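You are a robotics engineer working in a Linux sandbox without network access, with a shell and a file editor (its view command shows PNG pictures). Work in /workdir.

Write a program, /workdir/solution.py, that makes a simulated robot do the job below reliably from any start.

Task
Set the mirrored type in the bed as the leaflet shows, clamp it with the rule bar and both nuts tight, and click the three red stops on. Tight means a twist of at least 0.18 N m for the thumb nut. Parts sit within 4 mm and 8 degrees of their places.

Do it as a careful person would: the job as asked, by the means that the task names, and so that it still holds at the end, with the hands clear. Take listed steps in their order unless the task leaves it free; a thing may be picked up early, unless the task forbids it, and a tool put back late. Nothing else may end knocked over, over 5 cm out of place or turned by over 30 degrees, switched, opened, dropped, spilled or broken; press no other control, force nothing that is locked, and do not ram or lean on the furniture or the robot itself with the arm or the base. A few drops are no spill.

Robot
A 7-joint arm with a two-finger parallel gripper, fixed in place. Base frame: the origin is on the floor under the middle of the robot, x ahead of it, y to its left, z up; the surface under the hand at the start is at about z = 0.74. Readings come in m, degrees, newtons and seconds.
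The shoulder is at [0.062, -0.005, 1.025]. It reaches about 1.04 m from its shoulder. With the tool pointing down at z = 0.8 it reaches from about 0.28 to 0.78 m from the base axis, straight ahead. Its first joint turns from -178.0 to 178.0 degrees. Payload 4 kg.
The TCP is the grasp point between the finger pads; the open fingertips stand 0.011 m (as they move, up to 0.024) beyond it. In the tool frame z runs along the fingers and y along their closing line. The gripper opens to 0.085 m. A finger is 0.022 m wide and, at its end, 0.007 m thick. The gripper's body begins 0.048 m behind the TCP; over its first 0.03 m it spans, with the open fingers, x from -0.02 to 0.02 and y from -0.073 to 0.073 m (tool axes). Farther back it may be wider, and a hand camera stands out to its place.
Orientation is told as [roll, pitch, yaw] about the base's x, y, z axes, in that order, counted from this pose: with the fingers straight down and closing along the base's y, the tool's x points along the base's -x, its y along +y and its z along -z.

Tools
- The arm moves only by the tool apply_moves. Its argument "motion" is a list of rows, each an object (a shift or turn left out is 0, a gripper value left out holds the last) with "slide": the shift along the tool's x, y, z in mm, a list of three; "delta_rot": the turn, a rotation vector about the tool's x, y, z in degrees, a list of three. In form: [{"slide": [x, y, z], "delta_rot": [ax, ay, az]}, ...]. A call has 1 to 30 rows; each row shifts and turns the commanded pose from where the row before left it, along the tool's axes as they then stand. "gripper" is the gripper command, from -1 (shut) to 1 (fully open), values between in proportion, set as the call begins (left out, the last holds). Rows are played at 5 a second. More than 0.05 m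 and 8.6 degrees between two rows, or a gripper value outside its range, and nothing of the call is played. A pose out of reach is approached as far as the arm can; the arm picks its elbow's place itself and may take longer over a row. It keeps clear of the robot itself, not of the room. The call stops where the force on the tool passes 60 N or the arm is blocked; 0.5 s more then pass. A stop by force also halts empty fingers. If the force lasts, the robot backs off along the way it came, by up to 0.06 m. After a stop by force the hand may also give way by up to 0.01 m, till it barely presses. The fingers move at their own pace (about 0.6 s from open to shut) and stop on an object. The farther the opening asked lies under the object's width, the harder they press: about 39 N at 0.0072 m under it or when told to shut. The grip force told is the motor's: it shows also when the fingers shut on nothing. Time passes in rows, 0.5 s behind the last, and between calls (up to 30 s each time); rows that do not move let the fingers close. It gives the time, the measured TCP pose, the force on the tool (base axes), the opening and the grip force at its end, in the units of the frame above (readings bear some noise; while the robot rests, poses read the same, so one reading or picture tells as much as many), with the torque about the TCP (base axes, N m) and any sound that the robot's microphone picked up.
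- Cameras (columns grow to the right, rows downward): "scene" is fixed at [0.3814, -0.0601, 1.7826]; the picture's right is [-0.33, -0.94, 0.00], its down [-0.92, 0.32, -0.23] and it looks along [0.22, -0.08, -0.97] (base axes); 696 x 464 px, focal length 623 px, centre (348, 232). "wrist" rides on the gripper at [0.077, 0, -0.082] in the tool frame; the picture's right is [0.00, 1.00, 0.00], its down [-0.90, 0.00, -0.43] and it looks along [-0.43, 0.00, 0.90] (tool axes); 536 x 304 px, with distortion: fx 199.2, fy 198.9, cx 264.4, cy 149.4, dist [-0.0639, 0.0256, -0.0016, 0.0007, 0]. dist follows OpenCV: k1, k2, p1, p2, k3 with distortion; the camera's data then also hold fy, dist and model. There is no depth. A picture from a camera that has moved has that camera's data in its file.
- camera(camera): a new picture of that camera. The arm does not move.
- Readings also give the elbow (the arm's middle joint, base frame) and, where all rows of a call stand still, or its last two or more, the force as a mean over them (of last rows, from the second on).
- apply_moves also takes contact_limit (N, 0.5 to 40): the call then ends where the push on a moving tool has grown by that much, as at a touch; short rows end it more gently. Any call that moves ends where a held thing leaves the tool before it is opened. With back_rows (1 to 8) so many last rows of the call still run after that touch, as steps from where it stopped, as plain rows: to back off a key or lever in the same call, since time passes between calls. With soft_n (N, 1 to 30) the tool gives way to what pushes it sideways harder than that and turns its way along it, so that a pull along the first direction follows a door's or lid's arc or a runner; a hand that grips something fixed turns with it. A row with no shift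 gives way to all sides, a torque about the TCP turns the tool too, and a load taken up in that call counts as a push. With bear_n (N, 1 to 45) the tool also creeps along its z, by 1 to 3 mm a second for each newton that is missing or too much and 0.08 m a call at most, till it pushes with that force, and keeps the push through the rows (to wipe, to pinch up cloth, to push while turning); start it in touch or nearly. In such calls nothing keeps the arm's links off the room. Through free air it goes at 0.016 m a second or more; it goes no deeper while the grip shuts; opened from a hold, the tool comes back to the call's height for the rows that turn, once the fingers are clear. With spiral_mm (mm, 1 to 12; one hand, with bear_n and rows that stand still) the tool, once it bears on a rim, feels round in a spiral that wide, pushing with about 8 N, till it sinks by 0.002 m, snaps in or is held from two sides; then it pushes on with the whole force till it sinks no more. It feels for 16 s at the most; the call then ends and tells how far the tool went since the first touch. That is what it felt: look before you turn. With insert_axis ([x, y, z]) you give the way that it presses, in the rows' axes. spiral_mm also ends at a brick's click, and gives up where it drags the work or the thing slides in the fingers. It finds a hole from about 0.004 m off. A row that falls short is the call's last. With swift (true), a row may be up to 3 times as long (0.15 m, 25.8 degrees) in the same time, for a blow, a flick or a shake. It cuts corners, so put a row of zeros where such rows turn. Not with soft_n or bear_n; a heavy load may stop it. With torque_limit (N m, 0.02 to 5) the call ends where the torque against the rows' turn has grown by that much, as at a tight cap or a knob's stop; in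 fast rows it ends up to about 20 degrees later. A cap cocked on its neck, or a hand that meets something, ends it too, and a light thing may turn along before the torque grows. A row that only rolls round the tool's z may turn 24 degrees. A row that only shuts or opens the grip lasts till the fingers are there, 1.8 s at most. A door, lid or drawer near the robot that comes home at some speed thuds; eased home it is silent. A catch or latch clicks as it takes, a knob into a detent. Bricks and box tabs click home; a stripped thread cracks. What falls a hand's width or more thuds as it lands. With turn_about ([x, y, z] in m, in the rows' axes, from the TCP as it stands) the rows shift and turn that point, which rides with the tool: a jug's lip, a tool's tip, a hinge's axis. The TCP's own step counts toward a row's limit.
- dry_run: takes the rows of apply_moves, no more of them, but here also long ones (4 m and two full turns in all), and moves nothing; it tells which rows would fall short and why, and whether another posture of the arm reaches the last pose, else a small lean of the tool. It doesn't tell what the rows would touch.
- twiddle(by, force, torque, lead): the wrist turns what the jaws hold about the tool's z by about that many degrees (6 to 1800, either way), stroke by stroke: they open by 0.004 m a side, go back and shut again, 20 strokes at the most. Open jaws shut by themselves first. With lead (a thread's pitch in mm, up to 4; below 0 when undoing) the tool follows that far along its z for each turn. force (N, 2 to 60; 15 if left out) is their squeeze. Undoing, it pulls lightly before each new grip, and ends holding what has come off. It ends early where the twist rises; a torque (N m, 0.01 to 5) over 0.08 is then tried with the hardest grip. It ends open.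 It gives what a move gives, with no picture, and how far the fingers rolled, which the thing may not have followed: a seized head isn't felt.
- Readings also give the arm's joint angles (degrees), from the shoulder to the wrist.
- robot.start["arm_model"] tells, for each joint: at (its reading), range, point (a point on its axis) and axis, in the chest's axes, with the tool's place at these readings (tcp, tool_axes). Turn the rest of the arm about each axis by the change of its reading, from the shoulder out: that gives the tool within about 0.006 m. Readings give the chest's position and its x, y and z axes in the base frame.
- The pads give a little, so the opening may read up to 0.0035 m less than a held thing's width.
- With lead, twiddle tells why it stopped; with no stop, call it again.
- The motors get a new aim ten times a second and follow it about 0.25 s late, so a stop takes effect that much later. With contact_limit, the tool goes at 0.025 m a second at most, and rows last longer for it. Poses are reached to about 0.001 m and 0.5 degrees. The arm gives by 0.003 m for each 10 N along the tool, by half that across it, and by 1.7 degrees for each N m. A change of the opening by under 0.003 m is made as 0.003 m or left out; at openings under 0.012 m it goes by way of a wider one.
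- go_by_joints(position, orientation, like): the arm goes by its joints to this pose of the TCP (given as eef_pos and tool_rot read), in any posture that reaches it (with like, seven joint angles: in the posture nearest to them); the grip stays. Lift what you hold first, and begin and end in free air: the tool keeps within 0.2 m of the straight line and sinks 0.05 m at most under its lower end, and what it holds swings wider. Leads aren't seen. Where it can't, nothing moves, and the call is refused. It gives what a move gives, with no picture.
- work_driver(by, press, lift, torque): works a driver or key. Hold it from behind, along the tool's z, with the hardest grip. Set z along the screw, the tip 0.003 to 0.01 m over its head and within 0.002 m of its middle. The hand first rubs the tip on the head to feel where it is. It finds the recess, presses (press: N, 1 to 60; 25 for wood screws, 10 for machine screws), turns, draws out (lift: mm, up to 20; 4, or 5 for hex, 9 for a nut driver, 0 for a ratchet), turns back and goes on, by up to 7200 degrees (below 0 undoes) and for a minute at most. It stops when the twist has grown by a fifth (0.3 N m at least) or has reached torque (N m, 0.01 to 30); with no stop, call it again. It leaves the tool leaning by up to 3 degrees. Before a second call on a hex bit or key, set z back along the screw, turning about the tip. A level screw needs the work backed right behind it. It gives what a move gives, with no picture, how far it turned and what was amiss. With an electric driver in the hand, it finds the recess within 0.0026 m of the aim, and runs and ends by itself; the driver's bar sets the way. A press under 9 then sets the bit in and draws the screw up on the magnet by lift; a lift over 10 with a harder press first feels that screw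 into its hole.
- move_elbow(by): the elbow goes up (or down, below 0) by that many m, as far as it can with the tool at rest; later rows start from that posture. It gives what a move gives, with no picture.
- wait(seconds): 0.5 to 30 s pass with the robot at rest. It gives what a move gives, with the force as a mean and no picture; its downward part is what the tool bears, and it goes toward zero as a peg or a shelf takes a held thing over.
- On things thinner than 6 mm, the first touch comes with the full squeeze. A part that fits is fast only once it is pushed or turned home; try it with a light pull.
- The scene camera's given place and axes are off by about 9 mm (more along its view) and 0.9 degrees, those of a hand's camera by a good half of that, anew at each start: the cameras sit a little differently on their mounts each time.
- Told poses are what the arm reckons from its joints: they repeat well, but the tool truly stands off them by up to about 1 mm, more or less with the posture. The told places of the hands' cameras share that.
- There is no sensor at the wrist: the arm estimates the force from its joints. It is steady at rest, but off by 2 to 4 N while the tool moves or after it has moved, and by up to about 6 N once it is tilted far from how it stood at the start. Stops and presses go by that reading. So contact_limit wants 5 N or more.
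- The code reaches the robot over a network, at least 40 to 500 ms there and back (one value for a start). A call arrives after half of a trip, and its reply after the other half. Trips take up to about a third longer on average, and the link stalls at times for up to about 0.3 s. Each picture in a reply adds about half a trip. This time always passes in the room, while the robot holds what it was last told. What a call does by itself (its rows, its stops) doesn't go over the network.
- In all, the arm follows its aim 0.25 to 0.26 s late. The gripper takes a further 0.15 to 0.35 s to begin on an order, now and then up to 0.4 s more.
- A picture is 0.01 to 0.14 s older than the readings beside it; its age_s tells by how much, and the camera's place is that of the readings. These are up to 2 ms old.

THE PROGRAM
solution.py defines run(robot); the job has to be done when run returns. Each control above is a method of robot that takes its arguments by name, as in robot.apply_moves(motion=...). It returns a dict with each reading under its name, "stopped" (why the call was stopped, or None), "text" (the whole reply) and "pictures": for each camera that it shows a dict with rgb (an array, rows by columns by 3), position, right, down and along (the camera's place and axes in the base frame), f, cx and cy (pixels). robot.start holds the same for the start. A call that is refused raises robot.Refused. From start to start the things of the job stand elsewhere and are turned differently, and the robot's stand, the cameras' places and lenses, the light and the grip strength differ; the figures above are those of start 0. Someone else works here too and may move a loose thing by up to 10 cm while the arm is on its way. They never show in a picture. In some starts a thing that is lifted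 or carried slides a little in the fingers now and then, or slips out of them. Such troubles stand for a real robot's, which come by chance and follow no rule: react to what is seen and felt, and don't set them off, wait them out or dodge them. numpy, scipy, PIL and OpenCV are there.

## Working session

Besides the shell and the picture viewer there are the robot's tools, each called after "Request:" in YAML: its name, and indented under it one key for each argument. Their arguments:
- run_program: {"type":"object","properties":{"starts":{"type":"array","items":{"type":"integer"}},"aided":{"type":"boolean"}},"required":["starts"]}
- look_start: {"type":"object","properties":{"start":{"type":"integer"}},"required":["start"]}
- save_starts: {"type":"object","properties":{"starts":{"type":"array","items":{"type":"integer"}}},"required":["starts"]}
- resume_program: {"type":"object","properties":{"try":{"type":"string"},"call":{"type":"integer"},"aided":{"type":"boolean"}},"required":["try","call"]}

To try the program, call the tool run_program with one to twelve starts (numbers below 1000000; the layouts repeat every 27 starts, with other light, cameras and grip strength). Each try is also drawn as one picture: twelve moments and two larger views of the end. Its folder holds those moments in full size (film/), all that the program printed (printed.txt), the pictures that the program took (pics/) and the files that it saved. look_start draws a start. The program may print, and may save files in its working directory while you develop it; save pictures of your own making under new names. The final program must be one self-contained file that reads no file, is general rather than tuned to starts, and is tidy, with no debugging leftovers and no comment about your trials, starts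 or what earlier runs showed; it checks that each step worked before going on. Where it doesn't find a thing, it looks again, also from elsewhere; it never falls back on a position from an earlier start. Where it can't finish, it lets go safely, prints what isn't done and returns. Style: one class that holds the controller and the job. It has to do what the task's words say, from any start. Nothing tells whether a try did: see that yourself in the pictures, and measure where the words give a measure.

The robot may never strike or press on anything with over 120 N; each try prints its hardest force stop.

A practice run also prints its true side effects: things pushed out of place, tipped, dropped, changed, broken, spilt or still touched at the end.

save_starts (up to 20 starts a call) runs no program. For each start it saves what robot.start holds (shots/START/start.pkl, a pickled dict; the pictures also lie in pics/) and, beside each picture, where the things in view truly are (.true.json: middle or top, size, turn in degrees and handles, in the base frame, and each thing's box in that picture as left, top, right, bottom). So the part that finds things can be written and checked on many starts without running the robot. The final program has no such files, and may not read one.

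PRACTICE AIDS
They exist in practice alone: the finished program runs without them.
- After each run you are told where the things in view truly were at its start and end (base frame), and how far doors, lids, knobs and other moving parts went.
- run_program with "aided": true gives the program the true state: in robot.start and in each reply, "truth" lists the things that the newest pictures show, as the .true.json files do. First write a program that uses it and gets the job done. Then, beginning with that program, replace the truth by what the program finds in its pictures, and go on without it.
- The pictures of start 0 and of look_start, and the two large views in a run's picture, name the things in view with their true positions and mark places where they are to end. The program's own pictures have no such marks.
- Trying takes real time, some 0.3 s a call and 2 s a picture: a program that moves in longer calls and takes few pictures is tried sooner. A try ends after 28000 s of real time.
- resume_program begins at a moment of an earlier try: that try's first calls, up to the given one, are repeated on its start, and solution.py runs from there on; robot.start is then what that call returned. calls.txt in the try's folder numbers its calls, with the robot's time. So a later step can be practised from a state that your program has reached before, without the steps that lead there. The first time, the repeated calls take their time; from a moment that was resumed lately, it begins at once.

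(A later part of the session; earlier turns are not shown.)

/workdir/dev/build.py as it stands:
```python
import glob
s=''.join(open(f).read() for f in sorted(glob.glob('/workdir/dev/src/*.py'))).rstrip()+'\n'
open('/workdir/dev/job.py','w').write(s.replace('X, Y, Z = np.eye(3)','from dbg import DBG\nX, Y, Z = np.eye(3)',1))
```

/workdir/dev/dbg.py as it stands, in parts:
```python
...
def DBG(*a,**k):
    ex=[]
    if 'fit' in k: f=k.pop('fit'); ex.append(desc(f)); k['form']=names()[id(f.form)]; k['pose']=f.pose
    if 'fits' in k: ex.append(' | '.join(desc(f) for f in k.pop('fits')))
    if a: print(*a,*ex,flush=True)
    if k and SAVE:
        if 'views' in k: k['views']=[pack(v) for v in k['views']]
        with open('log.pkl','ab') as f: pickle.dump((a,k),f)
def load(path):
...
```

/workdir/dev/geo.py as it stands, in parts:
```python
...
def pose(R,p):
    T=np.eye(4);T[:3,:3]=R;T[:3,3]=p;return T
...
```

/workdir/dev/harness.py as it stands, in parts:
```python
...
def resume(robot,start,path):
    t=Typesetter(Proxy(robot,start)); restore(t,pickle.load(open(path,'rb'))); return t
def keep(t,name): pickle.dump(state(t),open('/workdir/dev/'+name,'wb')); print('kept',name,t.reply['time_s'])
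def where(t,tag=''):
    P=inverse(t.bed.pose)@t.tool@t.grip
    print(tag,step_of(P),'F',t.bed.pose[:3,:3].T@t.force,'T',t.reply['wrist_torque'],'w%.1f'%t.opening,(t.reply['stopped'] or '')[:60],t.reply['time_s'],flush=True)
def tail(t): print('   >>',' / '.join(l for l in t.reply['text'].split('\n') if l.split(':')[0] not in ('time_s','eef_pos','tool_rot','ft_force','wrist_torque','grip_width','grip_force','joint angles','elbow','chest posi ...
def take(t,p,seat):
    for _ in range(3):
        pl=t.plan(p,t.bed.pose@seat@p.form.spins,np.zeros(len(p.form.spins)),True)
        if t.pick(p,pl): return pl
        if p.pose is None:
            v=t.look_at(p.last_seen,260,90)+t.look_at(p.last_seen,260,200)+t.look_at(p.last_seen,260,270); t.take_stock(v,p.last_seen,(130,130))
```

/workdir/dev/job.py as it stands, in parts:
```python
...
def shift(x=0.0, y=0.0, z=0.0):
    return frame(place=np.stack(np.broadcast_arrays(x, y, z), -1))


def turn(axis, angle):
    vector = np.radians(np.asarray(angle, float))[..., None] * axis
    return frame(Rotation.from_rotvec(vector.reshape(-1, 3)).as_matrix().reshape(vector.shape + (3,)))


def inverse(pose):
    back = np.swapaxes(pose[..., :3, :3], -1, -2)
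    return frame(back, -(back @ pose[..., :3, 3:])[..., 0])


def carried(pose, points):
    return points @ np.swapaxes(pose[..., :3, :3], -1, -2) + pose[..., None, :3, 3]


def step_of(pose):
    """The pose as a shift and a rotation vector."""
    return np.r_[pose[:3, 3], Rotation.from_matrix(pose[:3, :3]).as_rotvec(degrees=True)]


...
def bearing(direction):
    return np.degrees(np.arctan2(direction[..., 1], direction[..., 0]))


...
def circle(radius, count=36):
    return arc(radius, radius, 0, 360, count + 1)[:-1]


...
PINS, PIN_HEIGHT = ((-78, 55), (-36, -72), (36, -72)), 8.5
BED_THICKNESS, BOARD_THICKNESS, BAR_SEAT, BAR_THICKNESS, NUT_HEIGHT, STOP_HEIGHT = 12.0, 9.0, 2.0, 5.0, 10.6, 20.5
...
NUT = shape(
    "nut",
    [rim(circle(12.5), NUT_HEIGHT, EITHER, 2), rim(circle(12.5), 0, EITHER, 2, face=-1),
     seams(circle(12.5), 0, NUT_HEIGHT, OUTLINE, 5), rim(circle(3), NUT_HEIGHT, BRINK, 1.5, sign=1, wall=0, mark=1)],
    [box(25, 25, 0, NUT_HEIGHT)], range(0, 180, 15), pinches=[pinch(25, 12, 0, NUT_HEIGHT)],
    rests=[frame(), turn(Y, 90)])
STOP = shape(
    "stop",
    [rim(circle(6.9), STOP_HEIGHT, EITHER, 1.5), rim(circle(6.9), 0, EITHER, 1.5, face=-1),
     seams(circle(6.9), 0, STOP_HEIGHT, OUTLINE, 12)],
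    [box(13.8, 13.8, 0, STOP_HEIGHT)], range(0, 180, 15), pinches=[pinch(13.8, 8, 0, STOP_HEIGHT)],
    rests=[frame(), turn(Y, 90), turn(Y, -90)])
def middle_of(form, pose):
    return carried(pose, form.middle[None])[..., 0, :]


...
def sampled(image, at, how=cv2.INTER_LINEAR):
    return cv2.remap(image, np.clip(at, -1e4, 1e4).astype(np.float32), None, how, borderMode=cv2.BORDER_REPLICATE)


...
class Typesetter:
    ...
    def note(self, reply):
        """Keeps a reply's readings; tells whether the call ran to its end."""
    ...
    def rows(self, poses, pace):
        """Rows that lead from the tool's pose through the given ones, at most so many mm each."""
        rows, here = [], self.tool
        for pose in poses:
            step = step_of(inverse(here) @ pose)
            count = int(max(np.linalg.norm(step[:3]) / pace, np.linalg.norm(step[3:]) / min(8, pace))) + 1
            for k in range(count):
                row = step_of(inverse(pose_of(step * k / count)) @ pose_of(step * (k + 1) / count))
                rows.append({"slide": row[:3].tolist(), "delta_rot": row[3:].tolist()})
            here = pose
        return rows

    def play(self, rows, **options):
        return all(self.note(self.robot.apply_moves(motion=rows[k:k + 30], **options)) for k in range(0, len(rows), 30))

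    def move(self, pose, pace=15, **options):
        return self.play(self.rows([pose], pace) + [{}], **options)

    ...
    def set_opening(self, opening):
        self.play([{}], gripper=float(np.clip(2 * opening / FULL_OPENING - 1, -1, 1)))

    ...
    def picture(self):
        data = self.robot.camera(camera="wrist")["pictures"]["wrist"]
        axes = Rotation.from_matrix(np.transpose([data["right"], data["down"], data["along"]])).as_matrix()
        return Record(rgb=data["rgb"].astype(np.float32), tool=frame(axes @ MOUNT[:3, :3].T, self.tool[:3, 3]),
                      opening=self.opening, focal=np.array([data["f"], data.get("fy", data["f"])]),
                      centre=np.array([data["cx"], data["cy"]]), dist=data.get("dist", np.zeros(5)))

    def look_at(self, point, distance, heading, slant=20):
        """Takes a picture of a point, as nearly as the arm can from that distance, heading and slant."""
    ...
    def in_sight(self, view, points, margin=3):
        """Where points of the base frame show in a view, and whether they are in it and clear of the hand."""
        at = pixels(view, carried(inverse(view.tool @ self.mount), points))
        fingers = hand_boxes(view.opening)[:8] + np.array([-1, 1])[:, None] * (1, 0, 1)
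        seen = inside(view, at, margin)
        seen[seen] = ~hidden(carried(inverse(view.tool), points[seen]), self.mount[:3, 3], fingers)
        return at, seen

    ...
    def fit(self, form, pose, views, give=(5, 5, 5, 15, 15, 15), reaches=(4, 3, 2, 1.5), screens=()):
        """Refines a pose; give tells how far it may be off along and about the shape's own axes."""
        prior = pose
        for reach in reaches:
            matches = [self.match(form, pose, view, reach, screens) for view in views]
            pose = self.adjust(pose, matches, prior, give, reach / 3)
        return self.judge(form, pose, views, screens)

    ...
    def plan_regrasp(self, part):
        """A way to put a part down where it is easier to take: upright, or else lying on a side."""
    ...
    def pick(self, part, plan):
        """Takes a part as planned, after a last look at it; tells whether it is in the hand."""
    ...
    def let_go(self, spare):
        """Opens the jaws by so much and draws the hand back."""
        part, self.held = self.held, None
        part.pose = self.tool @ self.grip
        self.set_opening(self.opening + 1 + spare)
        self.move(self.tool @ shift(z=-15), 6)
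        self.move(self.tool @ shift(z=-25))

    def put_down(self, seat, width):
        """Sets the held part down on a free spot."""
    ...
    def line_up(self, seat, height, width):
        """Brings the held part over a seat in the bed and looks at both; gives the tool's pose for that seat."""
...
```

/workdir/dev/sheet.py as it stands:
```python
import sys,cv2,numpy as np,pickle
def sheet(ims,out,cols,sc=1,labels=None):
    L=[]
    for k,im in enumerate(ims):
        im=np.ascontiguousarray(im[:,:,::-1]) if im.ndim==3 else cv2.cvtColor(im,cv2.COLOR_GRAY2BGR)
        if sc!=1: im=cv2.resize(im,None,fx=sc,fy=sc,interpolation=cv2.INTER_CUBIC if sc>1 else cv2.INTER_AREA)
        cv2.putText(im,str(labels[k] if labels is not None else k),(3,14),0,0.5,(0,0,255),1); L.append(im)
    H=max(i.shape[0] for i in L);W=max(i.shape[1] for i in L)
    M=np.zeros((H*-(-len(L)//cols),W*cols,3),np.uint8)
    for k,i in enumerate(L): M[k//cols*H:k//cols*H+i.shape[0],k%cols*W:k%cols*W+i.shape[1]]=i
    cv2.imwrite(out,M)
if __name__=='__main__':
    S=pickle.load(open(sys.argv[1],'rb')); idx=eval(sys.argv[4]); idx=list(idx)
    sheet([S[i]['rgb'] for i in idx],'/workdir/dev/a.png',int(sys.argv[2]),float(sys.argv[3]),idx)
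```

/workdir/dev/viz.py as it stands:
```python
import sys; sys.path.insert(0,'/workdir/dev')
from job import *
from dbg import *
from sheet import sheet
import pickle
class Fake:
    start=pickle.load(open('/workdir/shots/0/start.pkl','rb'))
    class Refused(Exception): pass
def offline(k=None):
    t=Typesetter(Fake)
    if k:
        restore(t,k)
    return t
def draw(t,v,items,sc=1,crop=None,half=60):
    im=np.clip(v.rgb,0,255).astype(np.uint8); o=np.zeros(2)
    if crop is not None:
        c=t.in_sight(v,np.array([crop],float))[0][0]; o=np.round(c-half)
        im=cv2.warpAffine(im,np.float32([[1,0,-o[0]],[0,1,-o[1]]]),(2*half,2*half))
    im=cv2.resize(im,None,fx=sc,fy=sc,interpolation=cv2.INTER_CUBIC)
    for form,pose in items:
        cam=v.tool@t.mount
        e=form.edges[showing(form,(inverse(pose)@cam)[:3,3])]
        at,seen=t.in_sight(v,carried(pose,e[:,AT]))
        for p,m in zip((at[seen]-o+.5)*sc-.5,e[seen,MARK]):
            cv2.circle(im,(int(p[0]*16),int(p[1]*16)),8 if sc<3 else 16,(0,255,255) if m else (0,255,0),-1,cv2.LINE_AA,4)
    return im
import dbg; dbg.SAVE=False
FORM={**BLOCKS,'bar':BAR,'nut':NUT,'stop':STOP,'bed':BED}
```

```bash
cd /workdir/dev; head -12 ../runs/010_start0/printed.txt | cut -c1-600; tail -12 ../runs/010_start0/calls.txt; python - <<'E'
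from viz import *
L=load('../runs/010_start0'); t=offline(pickle.load(open('s0c.pkl','rb')))
ims=[]
for a,k in L:
    v=k['views'][0]; ims.append(draw(t,v,[(FORM[k['form']],k['pose'])] if 'form' in k and a[0]!='nut' else []))
sheet(ims[:9],'a.png',3)
E
```

```text
hover I [-0.29  0.31 -0.53  0.27  0.36 -0.11] I [512.9 200.2 759.5] y90 t1 p5.6 s0.73 m0.79 n114
at grasp [-0.1  -0.4  -0.09  0.11 -0.12  0.13] None
closed 32.0 32 [-0.9  0.8  0.6]
[   4.     -0.     31.77   -0.   -180.     -0.  ]
held [ 0.44  0.07 -0.5   0.02  0.35 -0.06] I [588.6 -95.8 793.4] y90 t0 p4.8 s0.71 m0.61 n91
bed [-0.02 -0.05  0.12  0.    0.01  0.01] 0.74 254
low [  21.     36.81    3.      0.61   -0.16 -179.99] F [-0.3 -0.1  0.5] T [0.0, 0.06, 0.04] w32.0  170.2
down [  21.     37.97   -0.1     0.61   -0.01 -179.99] F [-0.8  -0.81  1.7 ] T [-0.09, -0.08, -0.01] w32.0 stopped in row 6: the force on the tool changed by as much a 171.9
spiral [  21.55   36.13   -4.06    1.24   -1.24 -178.59] F [ 1.01 -1.6   1.  ] T [0.08, -0.1, 0.08] w32.0 stopped in row 5: it sank and bears again, or is held from t 184.0
   >> mean force: [-0.95, -0.13, 7.91] / the tool went since the first touch: [-0.0016, 0.0, -0.0036] / stopped in row 5: it sank and bears again, or is held from two sides; the commanded pose is now the measured one
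ease [  21.75   36.22   -4.06    1.24   -1.24 -178.69] F [ 0.51 -1.8   0.9 ] T [0.1, -0.12, 0.09] w32.0  185.0
slide [  23.08   36.4    -3.88    0.78   -1.56 -178.78] F [-4.29 -3.62  0.59] T [0.09, -0.01, -0.04] w32.0  187.0
173 229.6 s apply_moves
174 229.7 s camera
175 230.8 s apply_moves
176 232.6 s apply_moves
177 232.7 s camera
178 233.7 s apply_moves
179 265.6 s twiddle
180 265.7 s camera
181 298.4 s twiddle
182 298.5 s camera
183 330.9 s twiddle
184 331.0 s camera
```

View /workdir/dev/a.png

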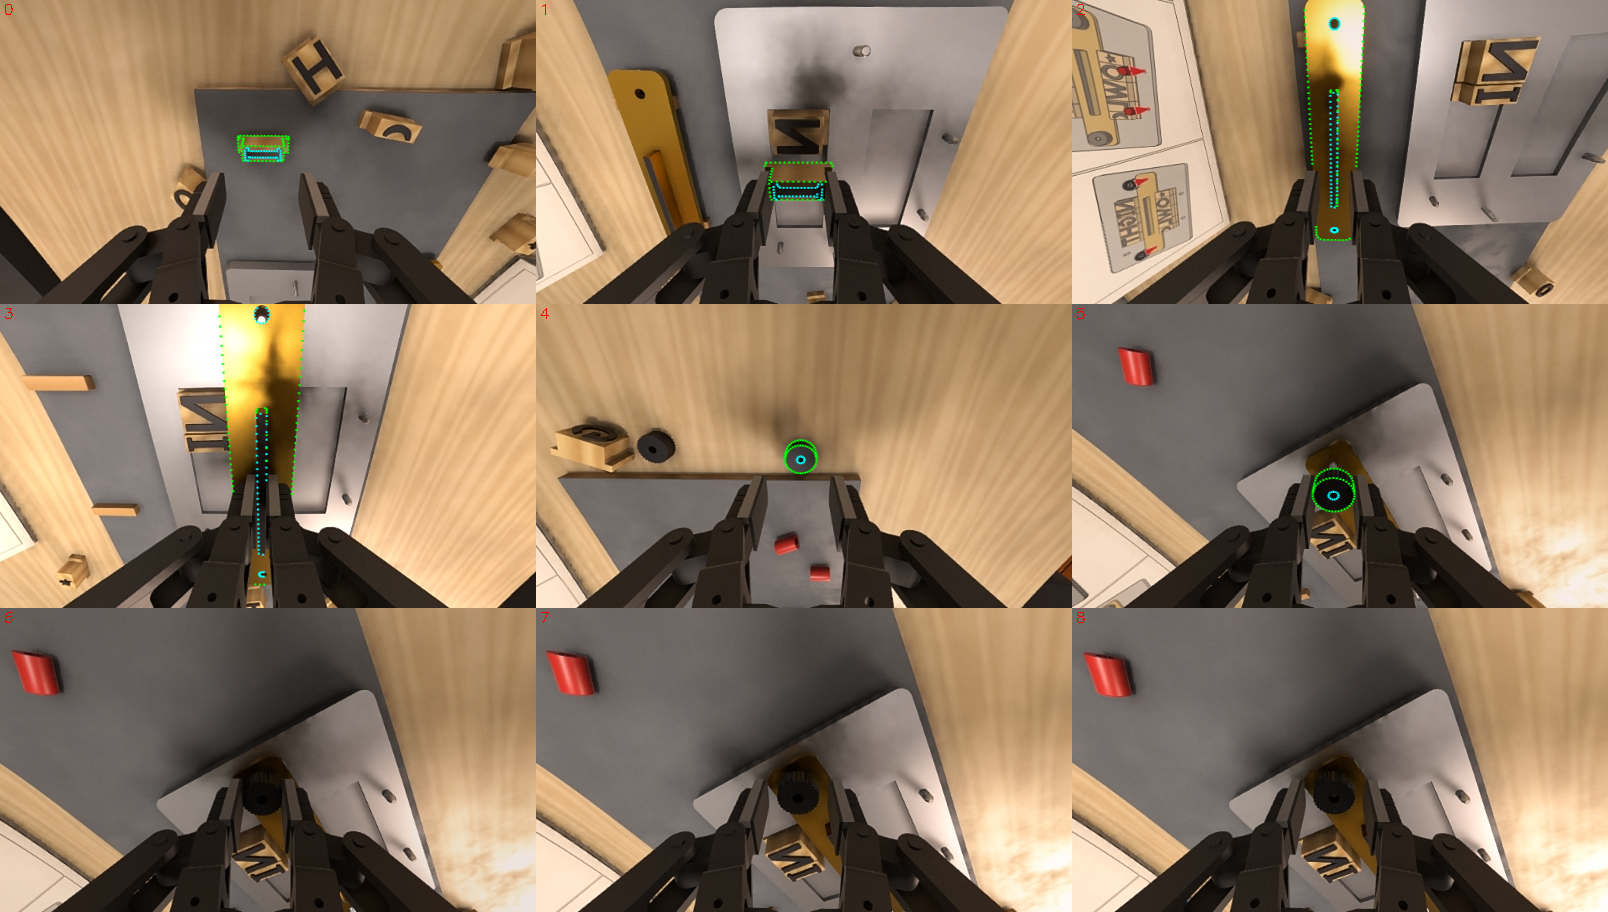

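```bash
cd /workdir/dev; cat >> src/e_find.py <<'E'
    def bore_darkness(self, pose, views):
        """How much darker than its rim the middle of a stop's foot, and of its top, looks; None if unseen."""
        ends = []
        for z, way in ((0, -1), (STOP_HEIGHT, 1)):
            spots = carried(pose, np.c_[np.vstack([circle(1.2, 8), circle(5, 16)]), np.full(24, z)])
            shades = []
            for view in views:
                ray = (view.tool @ self.mount)[:3, 3] - spots.mean(0)
                at, seen = self.in_sight(view, spots)
                if seen.all() and way * pose[:3, 2] @ ray > 0.4 * np.linalg.norm(ray):
                    red = sampled(view.rgb, at[None])[0, :, 0] + 10
                    shades.append(1 - red[:8].mean() / np.median(red[8:]))
            ends.append(np.mean(shades) if shades else None)
        return ends

E
python build.py; cat > ../solution.py <<'E'
import sys; sys.path.insert(0,'/workdir/dev')
from harness import *
def depth(t): return (inverse(t.bed.pose)@t.tool@t.grip)[2,3]
def run(robot):
    t=resume(robot,0,'/workdir/dev/s0c.pkl'); B=t.bed.pose[:3,:3]; p=t.held
    t.move(t.tool@shift(z=7),1,contact_limit=6); where(t,'down')
    for i in range(3):
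        t.note(robot.twiddle(by=1800,force=15,lead=1.0,torque=0.25)); where(t,'twiddle'); tail(t)
        v=t.picture(); f=t.fit(NUT,t.tool@t.grip,[v]); DBG('nut',step_of(inverse(t.bed.pose)@f.pose),fit=f,views=[v])
        if t.reply['stopped']: break
    t.set_opening(0); t.play([{}]*3); where(t,'grip')
    for i in range(4):
        t.play([{'delta_rot':[0,0,.5]},{},{}]); where(t,'twist')
    t.play([{'delta_rot':[0,0,-2]},{},{}]); where(t,'untwist')
    t.let_go(8); p.done=True
    p=t.parts[13]; m=middle_of(STOP,p.pose); h=bearing(p.pose[:3,2])
    v=t.look_at(m,130,h,50)+t.look_at(m,130,h+180,50); f=t.fit(STOP,p.pose,v); d=t.bore_darkness(f.pose,v); DBG('stop',d,fit=f,views=v)
    p.pose=f.pose
    if (d[0] if d[0] is not None else .15)<(d[1] if d[1] is not None else .15): p.pose=p.pose@shift(z=STOP_HEIGHT)@turn(X,180)
    p.pose=p.pose@turn(Z,bearing(p.pose[2,:3]))
    pl=t.plan_regrasp(p); print(step_of(pl.grip),t.pick(p,pl)); t.put_down(pl.seat,pl.width)
    seat=shift(*PINS[1]); pl=take(t,p,seat); seat=inverse(t.bed.pose)@pl.seat; print(step_of(pl.grip))
    tool=t.line_up(seat,25,13.8)
    t.move(shift(z=12)@tool); where(t,'low')
    keep(t,'s0d.pkl')
    t.move(t.tool@shift(z=13),2,contact_limit=6); where(t,'down'); tail(t)
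    for i in range(8):
        t.play([{'slide':[0,0,1.5]},{},{}]); where(t,'push'); tail(t)
        if t.force[2]>25: break
    DBG('stop',views=[t.picture()])
E
```

```text
(no output)
```

Request:
resume_program:
  try: "010_start0"
  call: 178

```text
start 0: the program ran to its end; ended at 539 s after 64 calls; force stops 0; side effects: lay stop is still touched; picture: runs/011_start0/film.png
truly, at the start (base frame, m): type bed middle [0.553, -0.075, 0.764], turned -90.0 degrees; letter n block middle [0.658, 0.128, 0.761], turned -95.0 degrees; letter i block middle [0.513, 0.2, 0.761], turned -90.0 degrees; letter g block middle [0.673, -0.429, 0.752], turned 68.0 degrees; letter h block middle [0.548, 0.259, 0.757], turned -144.0 degrees; letter t block middle [0.565, 0.13, 0.761], turned -166.0 degrees; star block middle [0.796, 0.093, 0.752], turned 166.0 degrees; letter o block middle [0.447, 0.149, 0.758], turned 55.0 degrees; letter w block middle [0.714, 0.27, 0.752], turned -69.0 degrees; letter l block middle [0.736, 0.191, 0.758], turned 87.0 degrees; moon block middle [0.612, 0.22, 0.761], turned 80.0 degrees; brass rule bar middle [0.7, -0.051, 0.766], turned 88.0 degrees; thumb nut middle [0.51, -0.415, 0.745], turned 35.0 degrees; thumb nut middle [0.629, -0.424, 0.745], turned -3.0 degrees; lay stop middle [0.634, -0.294, 0.756], turned 135.0 degrees; lay stop middle [0.489, -0.278, 0.756], turned 88.0 degrees
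truly, at the end (base frame, m): type bed middle [0.553, -0.076, 0.764], turned -90.0 degrees; letter n block middle [0.59, -0.119, 0.769], turned -90.0 degrees; letter i block middle [0.59, -0.098, 0.769], turned 91.0 degrees; letter g block middle [0.673, -0.429, 0.752], turned 68.0 degrees; letter h block middle [0.548, 0.26, 0.757], turned -144.0 degrees; letter t block middle [0.565, 0.13, 0.761], turned -166.0 degrees; star block middle [0.796, 0.093, 0.752], turned 166.0 degrees; letter o block middle [0.446, 0.149, 0.758], turned 56.0 degrees; letter w block middle [0.714, 0.27, 0.752], turned -69.0 degrees; letter l block middle [0.738, 0.191, 0.758], turned 90.0 degrees; moon block middle [0.612, 0.22, 0.761], turned 80.0 degrees; brass rule bar middle [0.553, -0.076, 0.772], turned 90.0 degrees; thumb nut middle [0.553, -0.168, 0.772], turned -13.0 degrees; thumb nut middle [0.629, -0.424, 0.745], turned -3.0 degrees; lay stop middle [0.635, -0.294, 0.756], turned 135.0 degrees; lay stop middle [0.482, -0.039, 0.772], turned -94.0 degrees
  0.93 -142.99] F [1.1 0.3 0.6] T [0.06, 0.1, 0.27] w25.2  461.5
untwist [  91.81    0.11    6.86   -0.5     0.92 -141.79] F [ 1.1  -0.19 -0.7 ] T [0.1, 0.01, -0.13] w24.8  462.7
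stop [np.float32(0.6193522), np.float32(-0.030725598)] stop [ 489.4 -277.5  755.4] y91 t90 p6.7 s0.79 m0.00 n135
hover first stop [-0.02  0.41 -0.77  1.36 -1.07 -0.11] stop [ 490.1 -277.4  755.2] y-173 t91 p4.9 s0.79 m0.00 n64
at grasp [-0.12  0.39  0.22 -0.37  0.06  0.16] None
closed 13.6 13.8 [-2.3 -0.1 -1.1]
[  1.12   0.    35.06 173.87   0.   -46.59] True
held [ 0.21 -0.87 -0.01  0.78  0.23  0.27] stop [ 396.8 -315.4  779.9] y-99 t1 p4.4 s0.76 m0.00 n53
put [ 0.45 -0.52 -0.17 -0.18 -0.1  -0.08] [-0.3 -1.5  1.9]
hover first stop [-0.   -0.26 -1.    0.08  0.51 -0.34] stop [ 397.9 -315.7  749. ] y-100 t1 p4.2 s0.70 m0.00 n67
at grasp [-0.42  0.26 -0.39  0.05  0.25  0.26] None
closed 13.899999999999999 13.8 [-0.4  0.   0.8]
[  -0.     -0.     29.44 -180.     -0.     -0.  ]
held [-0.04 -0.38 -1.12  0.07 -1.65 -0.  ] stop [481.  -38.7 794.7] y-0 t1 p4.2 s0.70 m0.00 n66
bed [ 0.72 -0.08 -0.2   0.   -0.    0.  ] 0.84 198
low [-34.77 -72.57  11.36  -0.21  -0.08  90.  ] F [0.8 0.1 1.1] T [0.16, 0.05, 0.04] w13.9  526.2
kept s0d.pkl 526.2
down [-34.92 -72.49  -0.34  -0.05  -0.09  90.  ] F [0.4 0.4 2.8] T [0.1, 0.27, 0.25] w13.9  528.4
   >> 
push [-34.96 -72.49  -0.54  -0.13  -0.16  90.  ] F [ 0.5  -1.01  6.7 ] T [0.12, 0.25, 0.24] w13.9  529.8
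   >> mean force: [-0.81, -0.47, 6.78]
push [-34.97 -72.39  -0.64  -0.13  -0.16  90.  ] F [ 0.2  -1.32  9.  ] T [0.07, 0.29, 0.24] w13.9  531.0
   >> mean force: [-1.4, -0.44, 9.09]
push [-34.92 -72.34  -0.74   0.02  -0.16  90.1 ] F [-0.99 -2.13 13.1 ] T [0.14, 0.31, 0.24] w13.9  532.3
   >> mean force: [-2.09, 1.03, 13.12]
push [-35.12 -72.34  -1.44   0.02  -0.16  90.  ] F [-1.49 -3.64 15.19] T [0.06, 0.22, 0.2] w13.9  533.5
   >> mean force: [-3.33, 1.34, 14.97] / heard: snap
push [-35.06 -72.28  -1.44   0.02  -0.32  90.  ] F [ 0.22 -4.74 18.69] T [0.05, 0.17, 0.23] w13.9  534.8
   >> mean force: [-4.69, -0.05, 18.72]
push [-35.02 -72.13  -1.44   0.18  -0.32  90.1 ] F [-1.18 -4.65 20.49] T [0.1, 0.18, 0.23] w13.9  536.0
   >> mean force: [-4.72, 1.36, 20.65]
push [-35.02 -71.93  -1.54   0.18  -0.32  90.1 ] F [-1.38 -5.66 24.89] T [0.09, 0.24, 0.24] w13.9  537.2
   >> mean force: [-5.8, 1.47, 24.84]
push [-35.02 -71.88  -1.64   0.1   -0.24  90.1 ] F [-1.58 -6.17 27.19] T [0.08, 0.29, 0.25] w13.9  538.4
   >> mean force: [-6.34, 1.52, 26.97]
stop
```

```bash
cd /workdir/dev; head -14 ../runs/011_start0/printed.txt | cut -c1-500
```

```text
down [ 92.07   0.6   12.25  -0.18   0.03 149.81] F [ 1.1 -0.6  1.1] T [0.13, -0.1, 0.09] w24.8 stopped in row 5: the force on the tool changed by as much a 235.4
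twiddle [92.81  1.12 11.06 -0.12 -0.3  49.81] F [ 0.2  0.1 -0.9] T [0.03, 0.01, -0.19] w37.6  296.6
   >> mean force: [0.11, -0.14, -0.88] / fingers rolled: 820.0 / strokes: 6
nut [91.84  0.31 11.1  -0.85  0.43 47.7 ] nut [ 552.8 -166.9  777.2] y-43 t1 p4.5 s0.70 m0.49 n79
twiddle [92.25  0.44  9.05  0.23  0.89 50.41] F [ 0.3  0.5 -0.7] T [0.21, -0.02, 0.15] w35.5  367.3
   >> mean force: [0.46, -0.21, -0.74] / fingers rolled: 900.0 / strokes: 6
nut [92.    0.21  8.34 -0.61  0.63 50.79] nut [ 552.7 -167.   774.4] y-39 t1 p4.0 s0.64 m0.35 n79
twiddle [  91.72    0.      6.86   -0.5     0.92 -141.29] F [ 0.7 -0.3  0.1] T [0.11, 0.04, 0.04] w36.0 the twist at the wrist rose to the torque asked for 454.0
   >> mean force: [-0.19, -0.75, 0.0] / fingers rolled: 759.0 / strokes: 8 / stopped: the twist at the wrist rose to the torque asked for
nut [  93.4     0.78    6.96    1.57    0.15 -144.36] nut [ 553.2 -168.3  773.1] y125 t1 p4.0 s0.65 m0.22 n79
grip [  91.72    0.      6.96   -0.5     0.92 -141.29] F [ 0.6 -0.1 -0.2] T [0.04, 0.06, 0.08] w25.2  456.6
twist [  91.72    0.01    6.96   -0.5     0.92 -141.59] F [0.4 0.  0.1] T [0.09, 0.08, 0.22] w25.2  457.9
twist [  91.71    0.01    6.86   -0.5     0.92 -141.99] F [ 0.6 -0.1  0.1] T [0.13, 0.05, 0.22] w25.2  459.1
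twist [  91.71    0.03    6.86   -0.49    0.93 -142.79] F [0.9 0.  0.9] T [0.06, 0.06, 0.29] w25.2  460.3
```

```bash
cd /workdir/dev
grep -n twiddle ../runs/011_start0/calls.txt; cat > ../solution.py <<'E'
import sys; sys.path.insert(0,'/workdir/dev')
from harness import *
def run(robot):
    t=resume(robot,0,'/workdir/dev/s0c.pkl')
    print(list(t.reply.keys()))
    def s(tag): print(tag,'yaw',t.reply['tool_rot'][2],'Tz',t.reply['wrist_torque'][2],'w',round(t.opening,1),t.reply['stopped'] or '',t.reply.get('heard',''))
    for d in (2,2,-2,-2,2): t.play([{'delta_rot':[0,0,d]},{},{}]); s('free %d'%d)
    t.set_opening(0); t.play([{}]*3); s('grip')
    for i in range(24):
        t.play([{'delta_rot':[0,0,2 if i<10 else 5]},{},{}]); s('twist')
        if t.reply.get('heard'): break
E
```

```text
180:180 296.6 s twiddle
182:182 367.3 s twiddle
184:184 454.0 s twiddle
```

Request:
resume_program:
  try: "011_start0"
  call: 184

```text
start 0: the program ran to its end; ended at 492 s after 31 calls; force stops 0; side effects: type nut is still touched; picture: runs/012_start0/film.png
truly, at the start (base frame, m): type bed middle [0.553, -0.075, 0.764], turned -90.0 degrees; letter n block middle [0.658, 0.128, 0.761], turned -95.0 degrees; letter i block middle [0.513, 0.2, 0.761], turned -90.0 degrees; letter g block middle [0.673, -0.429, 0.752], turned 68.0 degrees; letter h block middle [0.548, 0.259, 0.757], turned -144.0 degrees; letter t block middle [0.565, 0.13, 0.761], turned -166.0 degrees; star block middle [0.796, 0.093, 0.752], turned 166.0 degrees; letter o block middle [0.447, 0.149, 0.758], turned 55.0 degrees; letter w block middle [0.714, 0.27, 0.752], turned -69.0 degrees; letter l block middle [0.736, 0.191, 0.758], turned 87.0 degrees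; moon block middle [0.612, 0.22, 0.761], turned 80.0 degrees; brass rule bar middle [0.7, -0.051, 0.766], turned 88.0 degrees; thumb nut middle [0.51, -0.415, 0.745], turned 35.0 degrees; thumb nut middle [0.629, -0.424, 0.745], turned -3.0 degrees; lay stop middle [0.634, -0.294, 0.756], turned 135.0 degrees; lay stop middle [0.489, -0.278, 0.756], turned 88.0 degrees
truly, at the end (base frame, m): type bed middle [0.553, -0.076, 0.764], turned -90.0 degrees; letter n block middle [0.589, -0.119, 0.769], turned -90.0 degrees; letter g block middle [0.673, -0.429, 0.752], turned 68.0 degrees; letter h block middle [0.548, 0.26, 0.757], turned -144.0 degrees; letter t block middle [0.565, 0.13, 0.761], turned -166.0 degrees; star block middle [0.796, 0.093, 0.752], turned 166.0 degrees; letter w block middle [0.714, 0.27, 0.752], turned -69.0 degrees; letter l block middle [0.738, 0.191, 0.758], turned 90.0 degrees; moon block middle [0.612, 0.22, 0.761], turned 80.0 degrees; brass rule bar middle [0.553, -0.076, 0.772], turned 90.0 degrees; thumb nut middle [0.553, -0.168, 0.772], turned -50.0 degrees; thumb nut middle [0.629, -0.424, 0.745], turned -3.0 degrees; lay stop middle [0.634, -0.294, 0.756], turned 135.0 degrees; lay stop middle [0.489, -0.278, 0.756], turned 89.0 degrees; lay stop middle [0.524, -0.324, 0.756], turned 116.0 degrees; grey work board middle [0.593, -0.075, 0.748], turned -90.0 degrees
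['stopped', 'text', 'time_s', 'eef_pos', 'tool_rot', 'ft_force', 'wrist_torque', 'grip_width', 'grip_force', 'joint angles', 'elbow', 'chest position', 'chest axes', 'pictures', 'arm_model', 'mean force', 'fingers rolled', 'strokes']
free 2 yaw 126.2 Tz -0.02 w 36.0  
free 2 yaw 124.4 Tz 0.0 w 36.0  
free -2 yaw 126.4 Tz -0.07 w 36.0  
free -2 yaw 128.4 Tz -0.12 w 36.0  
free 2 yaw 126.5 Tz -0.13 w 36.0  
grip yaw 126.5 Tz -0.15 w 25.2  
twist yaw 124.7 Tz 0.05 w 25.2  
twist yaw 123.0 Tz 0.12 w 25.2  
twist yaw 120.8 Tz 0.09 w 25.2  
twist yaw 118.6 Tz 0.02 w 25.2  
twist yaw 116.8 Tz 0.13 w 25.2  
twist yaw 114.8 Tz 0.07 w 25.2  
twist yaw 112.6 Tz 0.01 w 24.8  
twist yaw 110.8 Tz -0.02 w 24.8  
twist yaw 108.7 Tz 0.01 w 24.8  
twist yaw 106.5 Tz 0.08 w 24.5  
twist yaw 101.5 Tz -0.12 w 24.0  
twist yaw 96.8 Tz -0.12 w 23.1  
twist yaw 91.8 Tz 0.05 w 23.1  
twist yaw 87.1 Tz 0.06 w 23.1  
twist yaw 81.9 Tz 0.26 w 23.6  
twist yaw 77.1 Tz 0.31 w 23.6  
twist yaw 71.9 Tz 0.49 w 23.6  
twist yaw 67.2 Tz 0.55 w 23.6  
twist yaw 62.4 Tz 0.62 w 23.6  
twist yaw 57.1 Tz 0.66 w 24.0  
twist yaw 51.9 Tz 0.24 w 24.5  
twist yaw 46.8 Tz 0.29 w 24.8  
twist yaw 42.0 Tz 0.27 w 25.2  
twist yaw 36.6 Tz 0.22 w 25.2
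```

```bash
cd /workdir/dev; cat > ../solution.py <<'E'
import sys; sys.path.insert(0,'/workdir/dev')
from harness import *
def run(robot):
    t=resume(robot,0,'/workdir/dev/s0c.pkl')
    def nut():
        o=robot.camera(camera='wrist'); return [(T['yaw'],T['centre'][2],{k:v for k,v in T.items() if k not in ('name','centre','size','yaw','tilt','foot_top_z','box')}) for T in o['truth'] if 'nut' in T['name'] and abs(T['centre'][1]+.167)<.01]
    def s(tag): print(tag,'yaw',t.reply['tool_rot'][2],'Tz',t.reply['wrist_torque'][2],'w',round(t.opening,1),t.reply.get('fingers rolled'),t.reply.get('strokes'),(t.reply['stopped'] or '')[:70],t.reply.get('heard',''),nut(),t.reply['time_s'])
    s('start')
    for by,tq in ((1800,.25),(180,.25),(180,.25),(180,.35),(180,.45),(180,.45),(180,.55),(180,.8)):
        t.note(robot.twiddle(by=by,force=15,lead=1.0,torque=tq)); s('tw %s'%tq)
E
```

```text
(no output)
```

Request:
resume_program:
  try: "011_start0"
  call: 182
  aided: true

```text
start 0: the program ran to its end; ended at 561 s after 17 calls; force stops 0; side effects: none; picture: runs/013_start0/film.png
truly, at the start (base frame, m): type bed middle [0.553, -0.075, 0.764], turned -90.0 degrees; letter n block middle [0.658, 0.128, 0.761], turned -95.0 degrees; letter i block middle [0.513, 0.2, 0.761], turned -90.0 degrees; letter g block middle [0.673, -0.429, 0.752], turned 68.0 degrees; letter h block middle [0.548, 0.259, 0.757], turned -144.0 degrees; letter t block middle [0.565, 0.13, 0.761], turned -166.0 degrees; star block middle [0.796, 0.093, 0.752], turned 166.0 degrees; letter o block middle [0.447, 0.149, 0.758], turned 55.0 degrees; letter w block middle [0.714, 0.27, 0.752], turned -69.0 degrees; letter l block middle [0.736, 0.191, 0.758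], turned 87.0 degrees; moon block middle [0.612, 0.22, 0.761], turned 80.0 degrees; brass rule bar middle [0.7, -0.051, 0.766], turned 88.0 degrees; thumb nut middle [0.51, -0.415, 0.745], turned 35.0 degrees; thumb nut middle [0.629, -0.424, 0.745], turned -3.0 degrees; lay stop middle [0.634, -0.294, 0.756], turned 135.0 degrees; lay stop middle [0.489, -0.278, 0.756], turned 88.0 degrees
truly, at the end (base frame, m): type bed middle [0.553, -0.075, 0.764], turned -90.0 degrees; letter n block middle [0.59, -0.118, 0.769], turned -90.0 degrees; letter i block middle [0.59, -0.098, 0.769], turned 91.0 degrees; letter g block middle [0.673, -0.429, 0.752], turned 68.0 degrees; letter h block middle [0.548, 0.26, 0.757], turned -144.0 degrees; letter t block middle [0.565, 0.13, 0.761], turned -166.0 degrees; star block middle [0.796, 0.093, 0.752], turned 166.0 degrees; letter o block middle [0.445, 0.149, 0.758], turned 56.0 degrees; letter w block middle [0.714, 0.27, 0.752], turned -69.0 degrees; letter l block middle [0.738, 0.191, 0.758], turned 90.0 degrees; moon block middle [0.612, 0.22, 0.761], turned 80.0 degrees; brass rule bar middle [0.553, -0.076, 0.772], turned 90.0 degrees; thumb nut middle [0.553, -0.167, 0.772], turned -53.0 degrees; thumb nut middle [0.629, -0.424, 0.745], turned -3.0 degrees; lay stop middle [0.489, -0.278, 0.756], turned 89.0 degrees; lay stop middle [0.524, -0.324, 0.756], turned 116.0 degrees
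start yaw -39.8 Tz 0.15 w 35.5 900.0 6   [(73.0, 0.774, {})] 367.3
tw 0.25 yaw 127.5 Tz 0.03 w 36.0 758.0 8 the twist at the wrist rose to the torque asked for  [(-12.0, 0.772, {})] 453.2
tw 0.25 yaw 123.3 Tz -0.06 w 37.2 2.0 2 the twist at the wrist rose to the torque asked for  [(-24.0, 0.772, {})] 464.9
tw 0.25 yaw 122.7 Tz 0.05 w 36.4 1.0 2 the twist at the wrist rose to the torque asked for  [(-33.0, 0.772, {})] 476.9
tw 0.35 yaw 117.4 Tz 0.05 w 35.2 1.0 2 the twist at the wrist rose to the torque asked for  [(-41.0, 0.772, {})] 488.4
tw 0.45 yaw 109.2 Tz -0.15 w 35.2 1.0 2 the twist at the wrist rose to the torque asked for  [(-48.0, 0.772, {})] 500.0
tw 0.45 yaw 105.8 Tz -0.13 w 35.5 1.0 2 the twist at the wrist rose to the torque asked for  [(-50.0, 0.772, {})] 512.0
tw 0.55 yaw 105.9 Tz 0.08 w 35.2 180.0 4   [(-52.0, 0.772, {})] 539.4
tw 0.8 yaw 106.7 Tz -0.02 w 35.5 180.0 3   [(-53.0, 0.772, {})] 560.5
```

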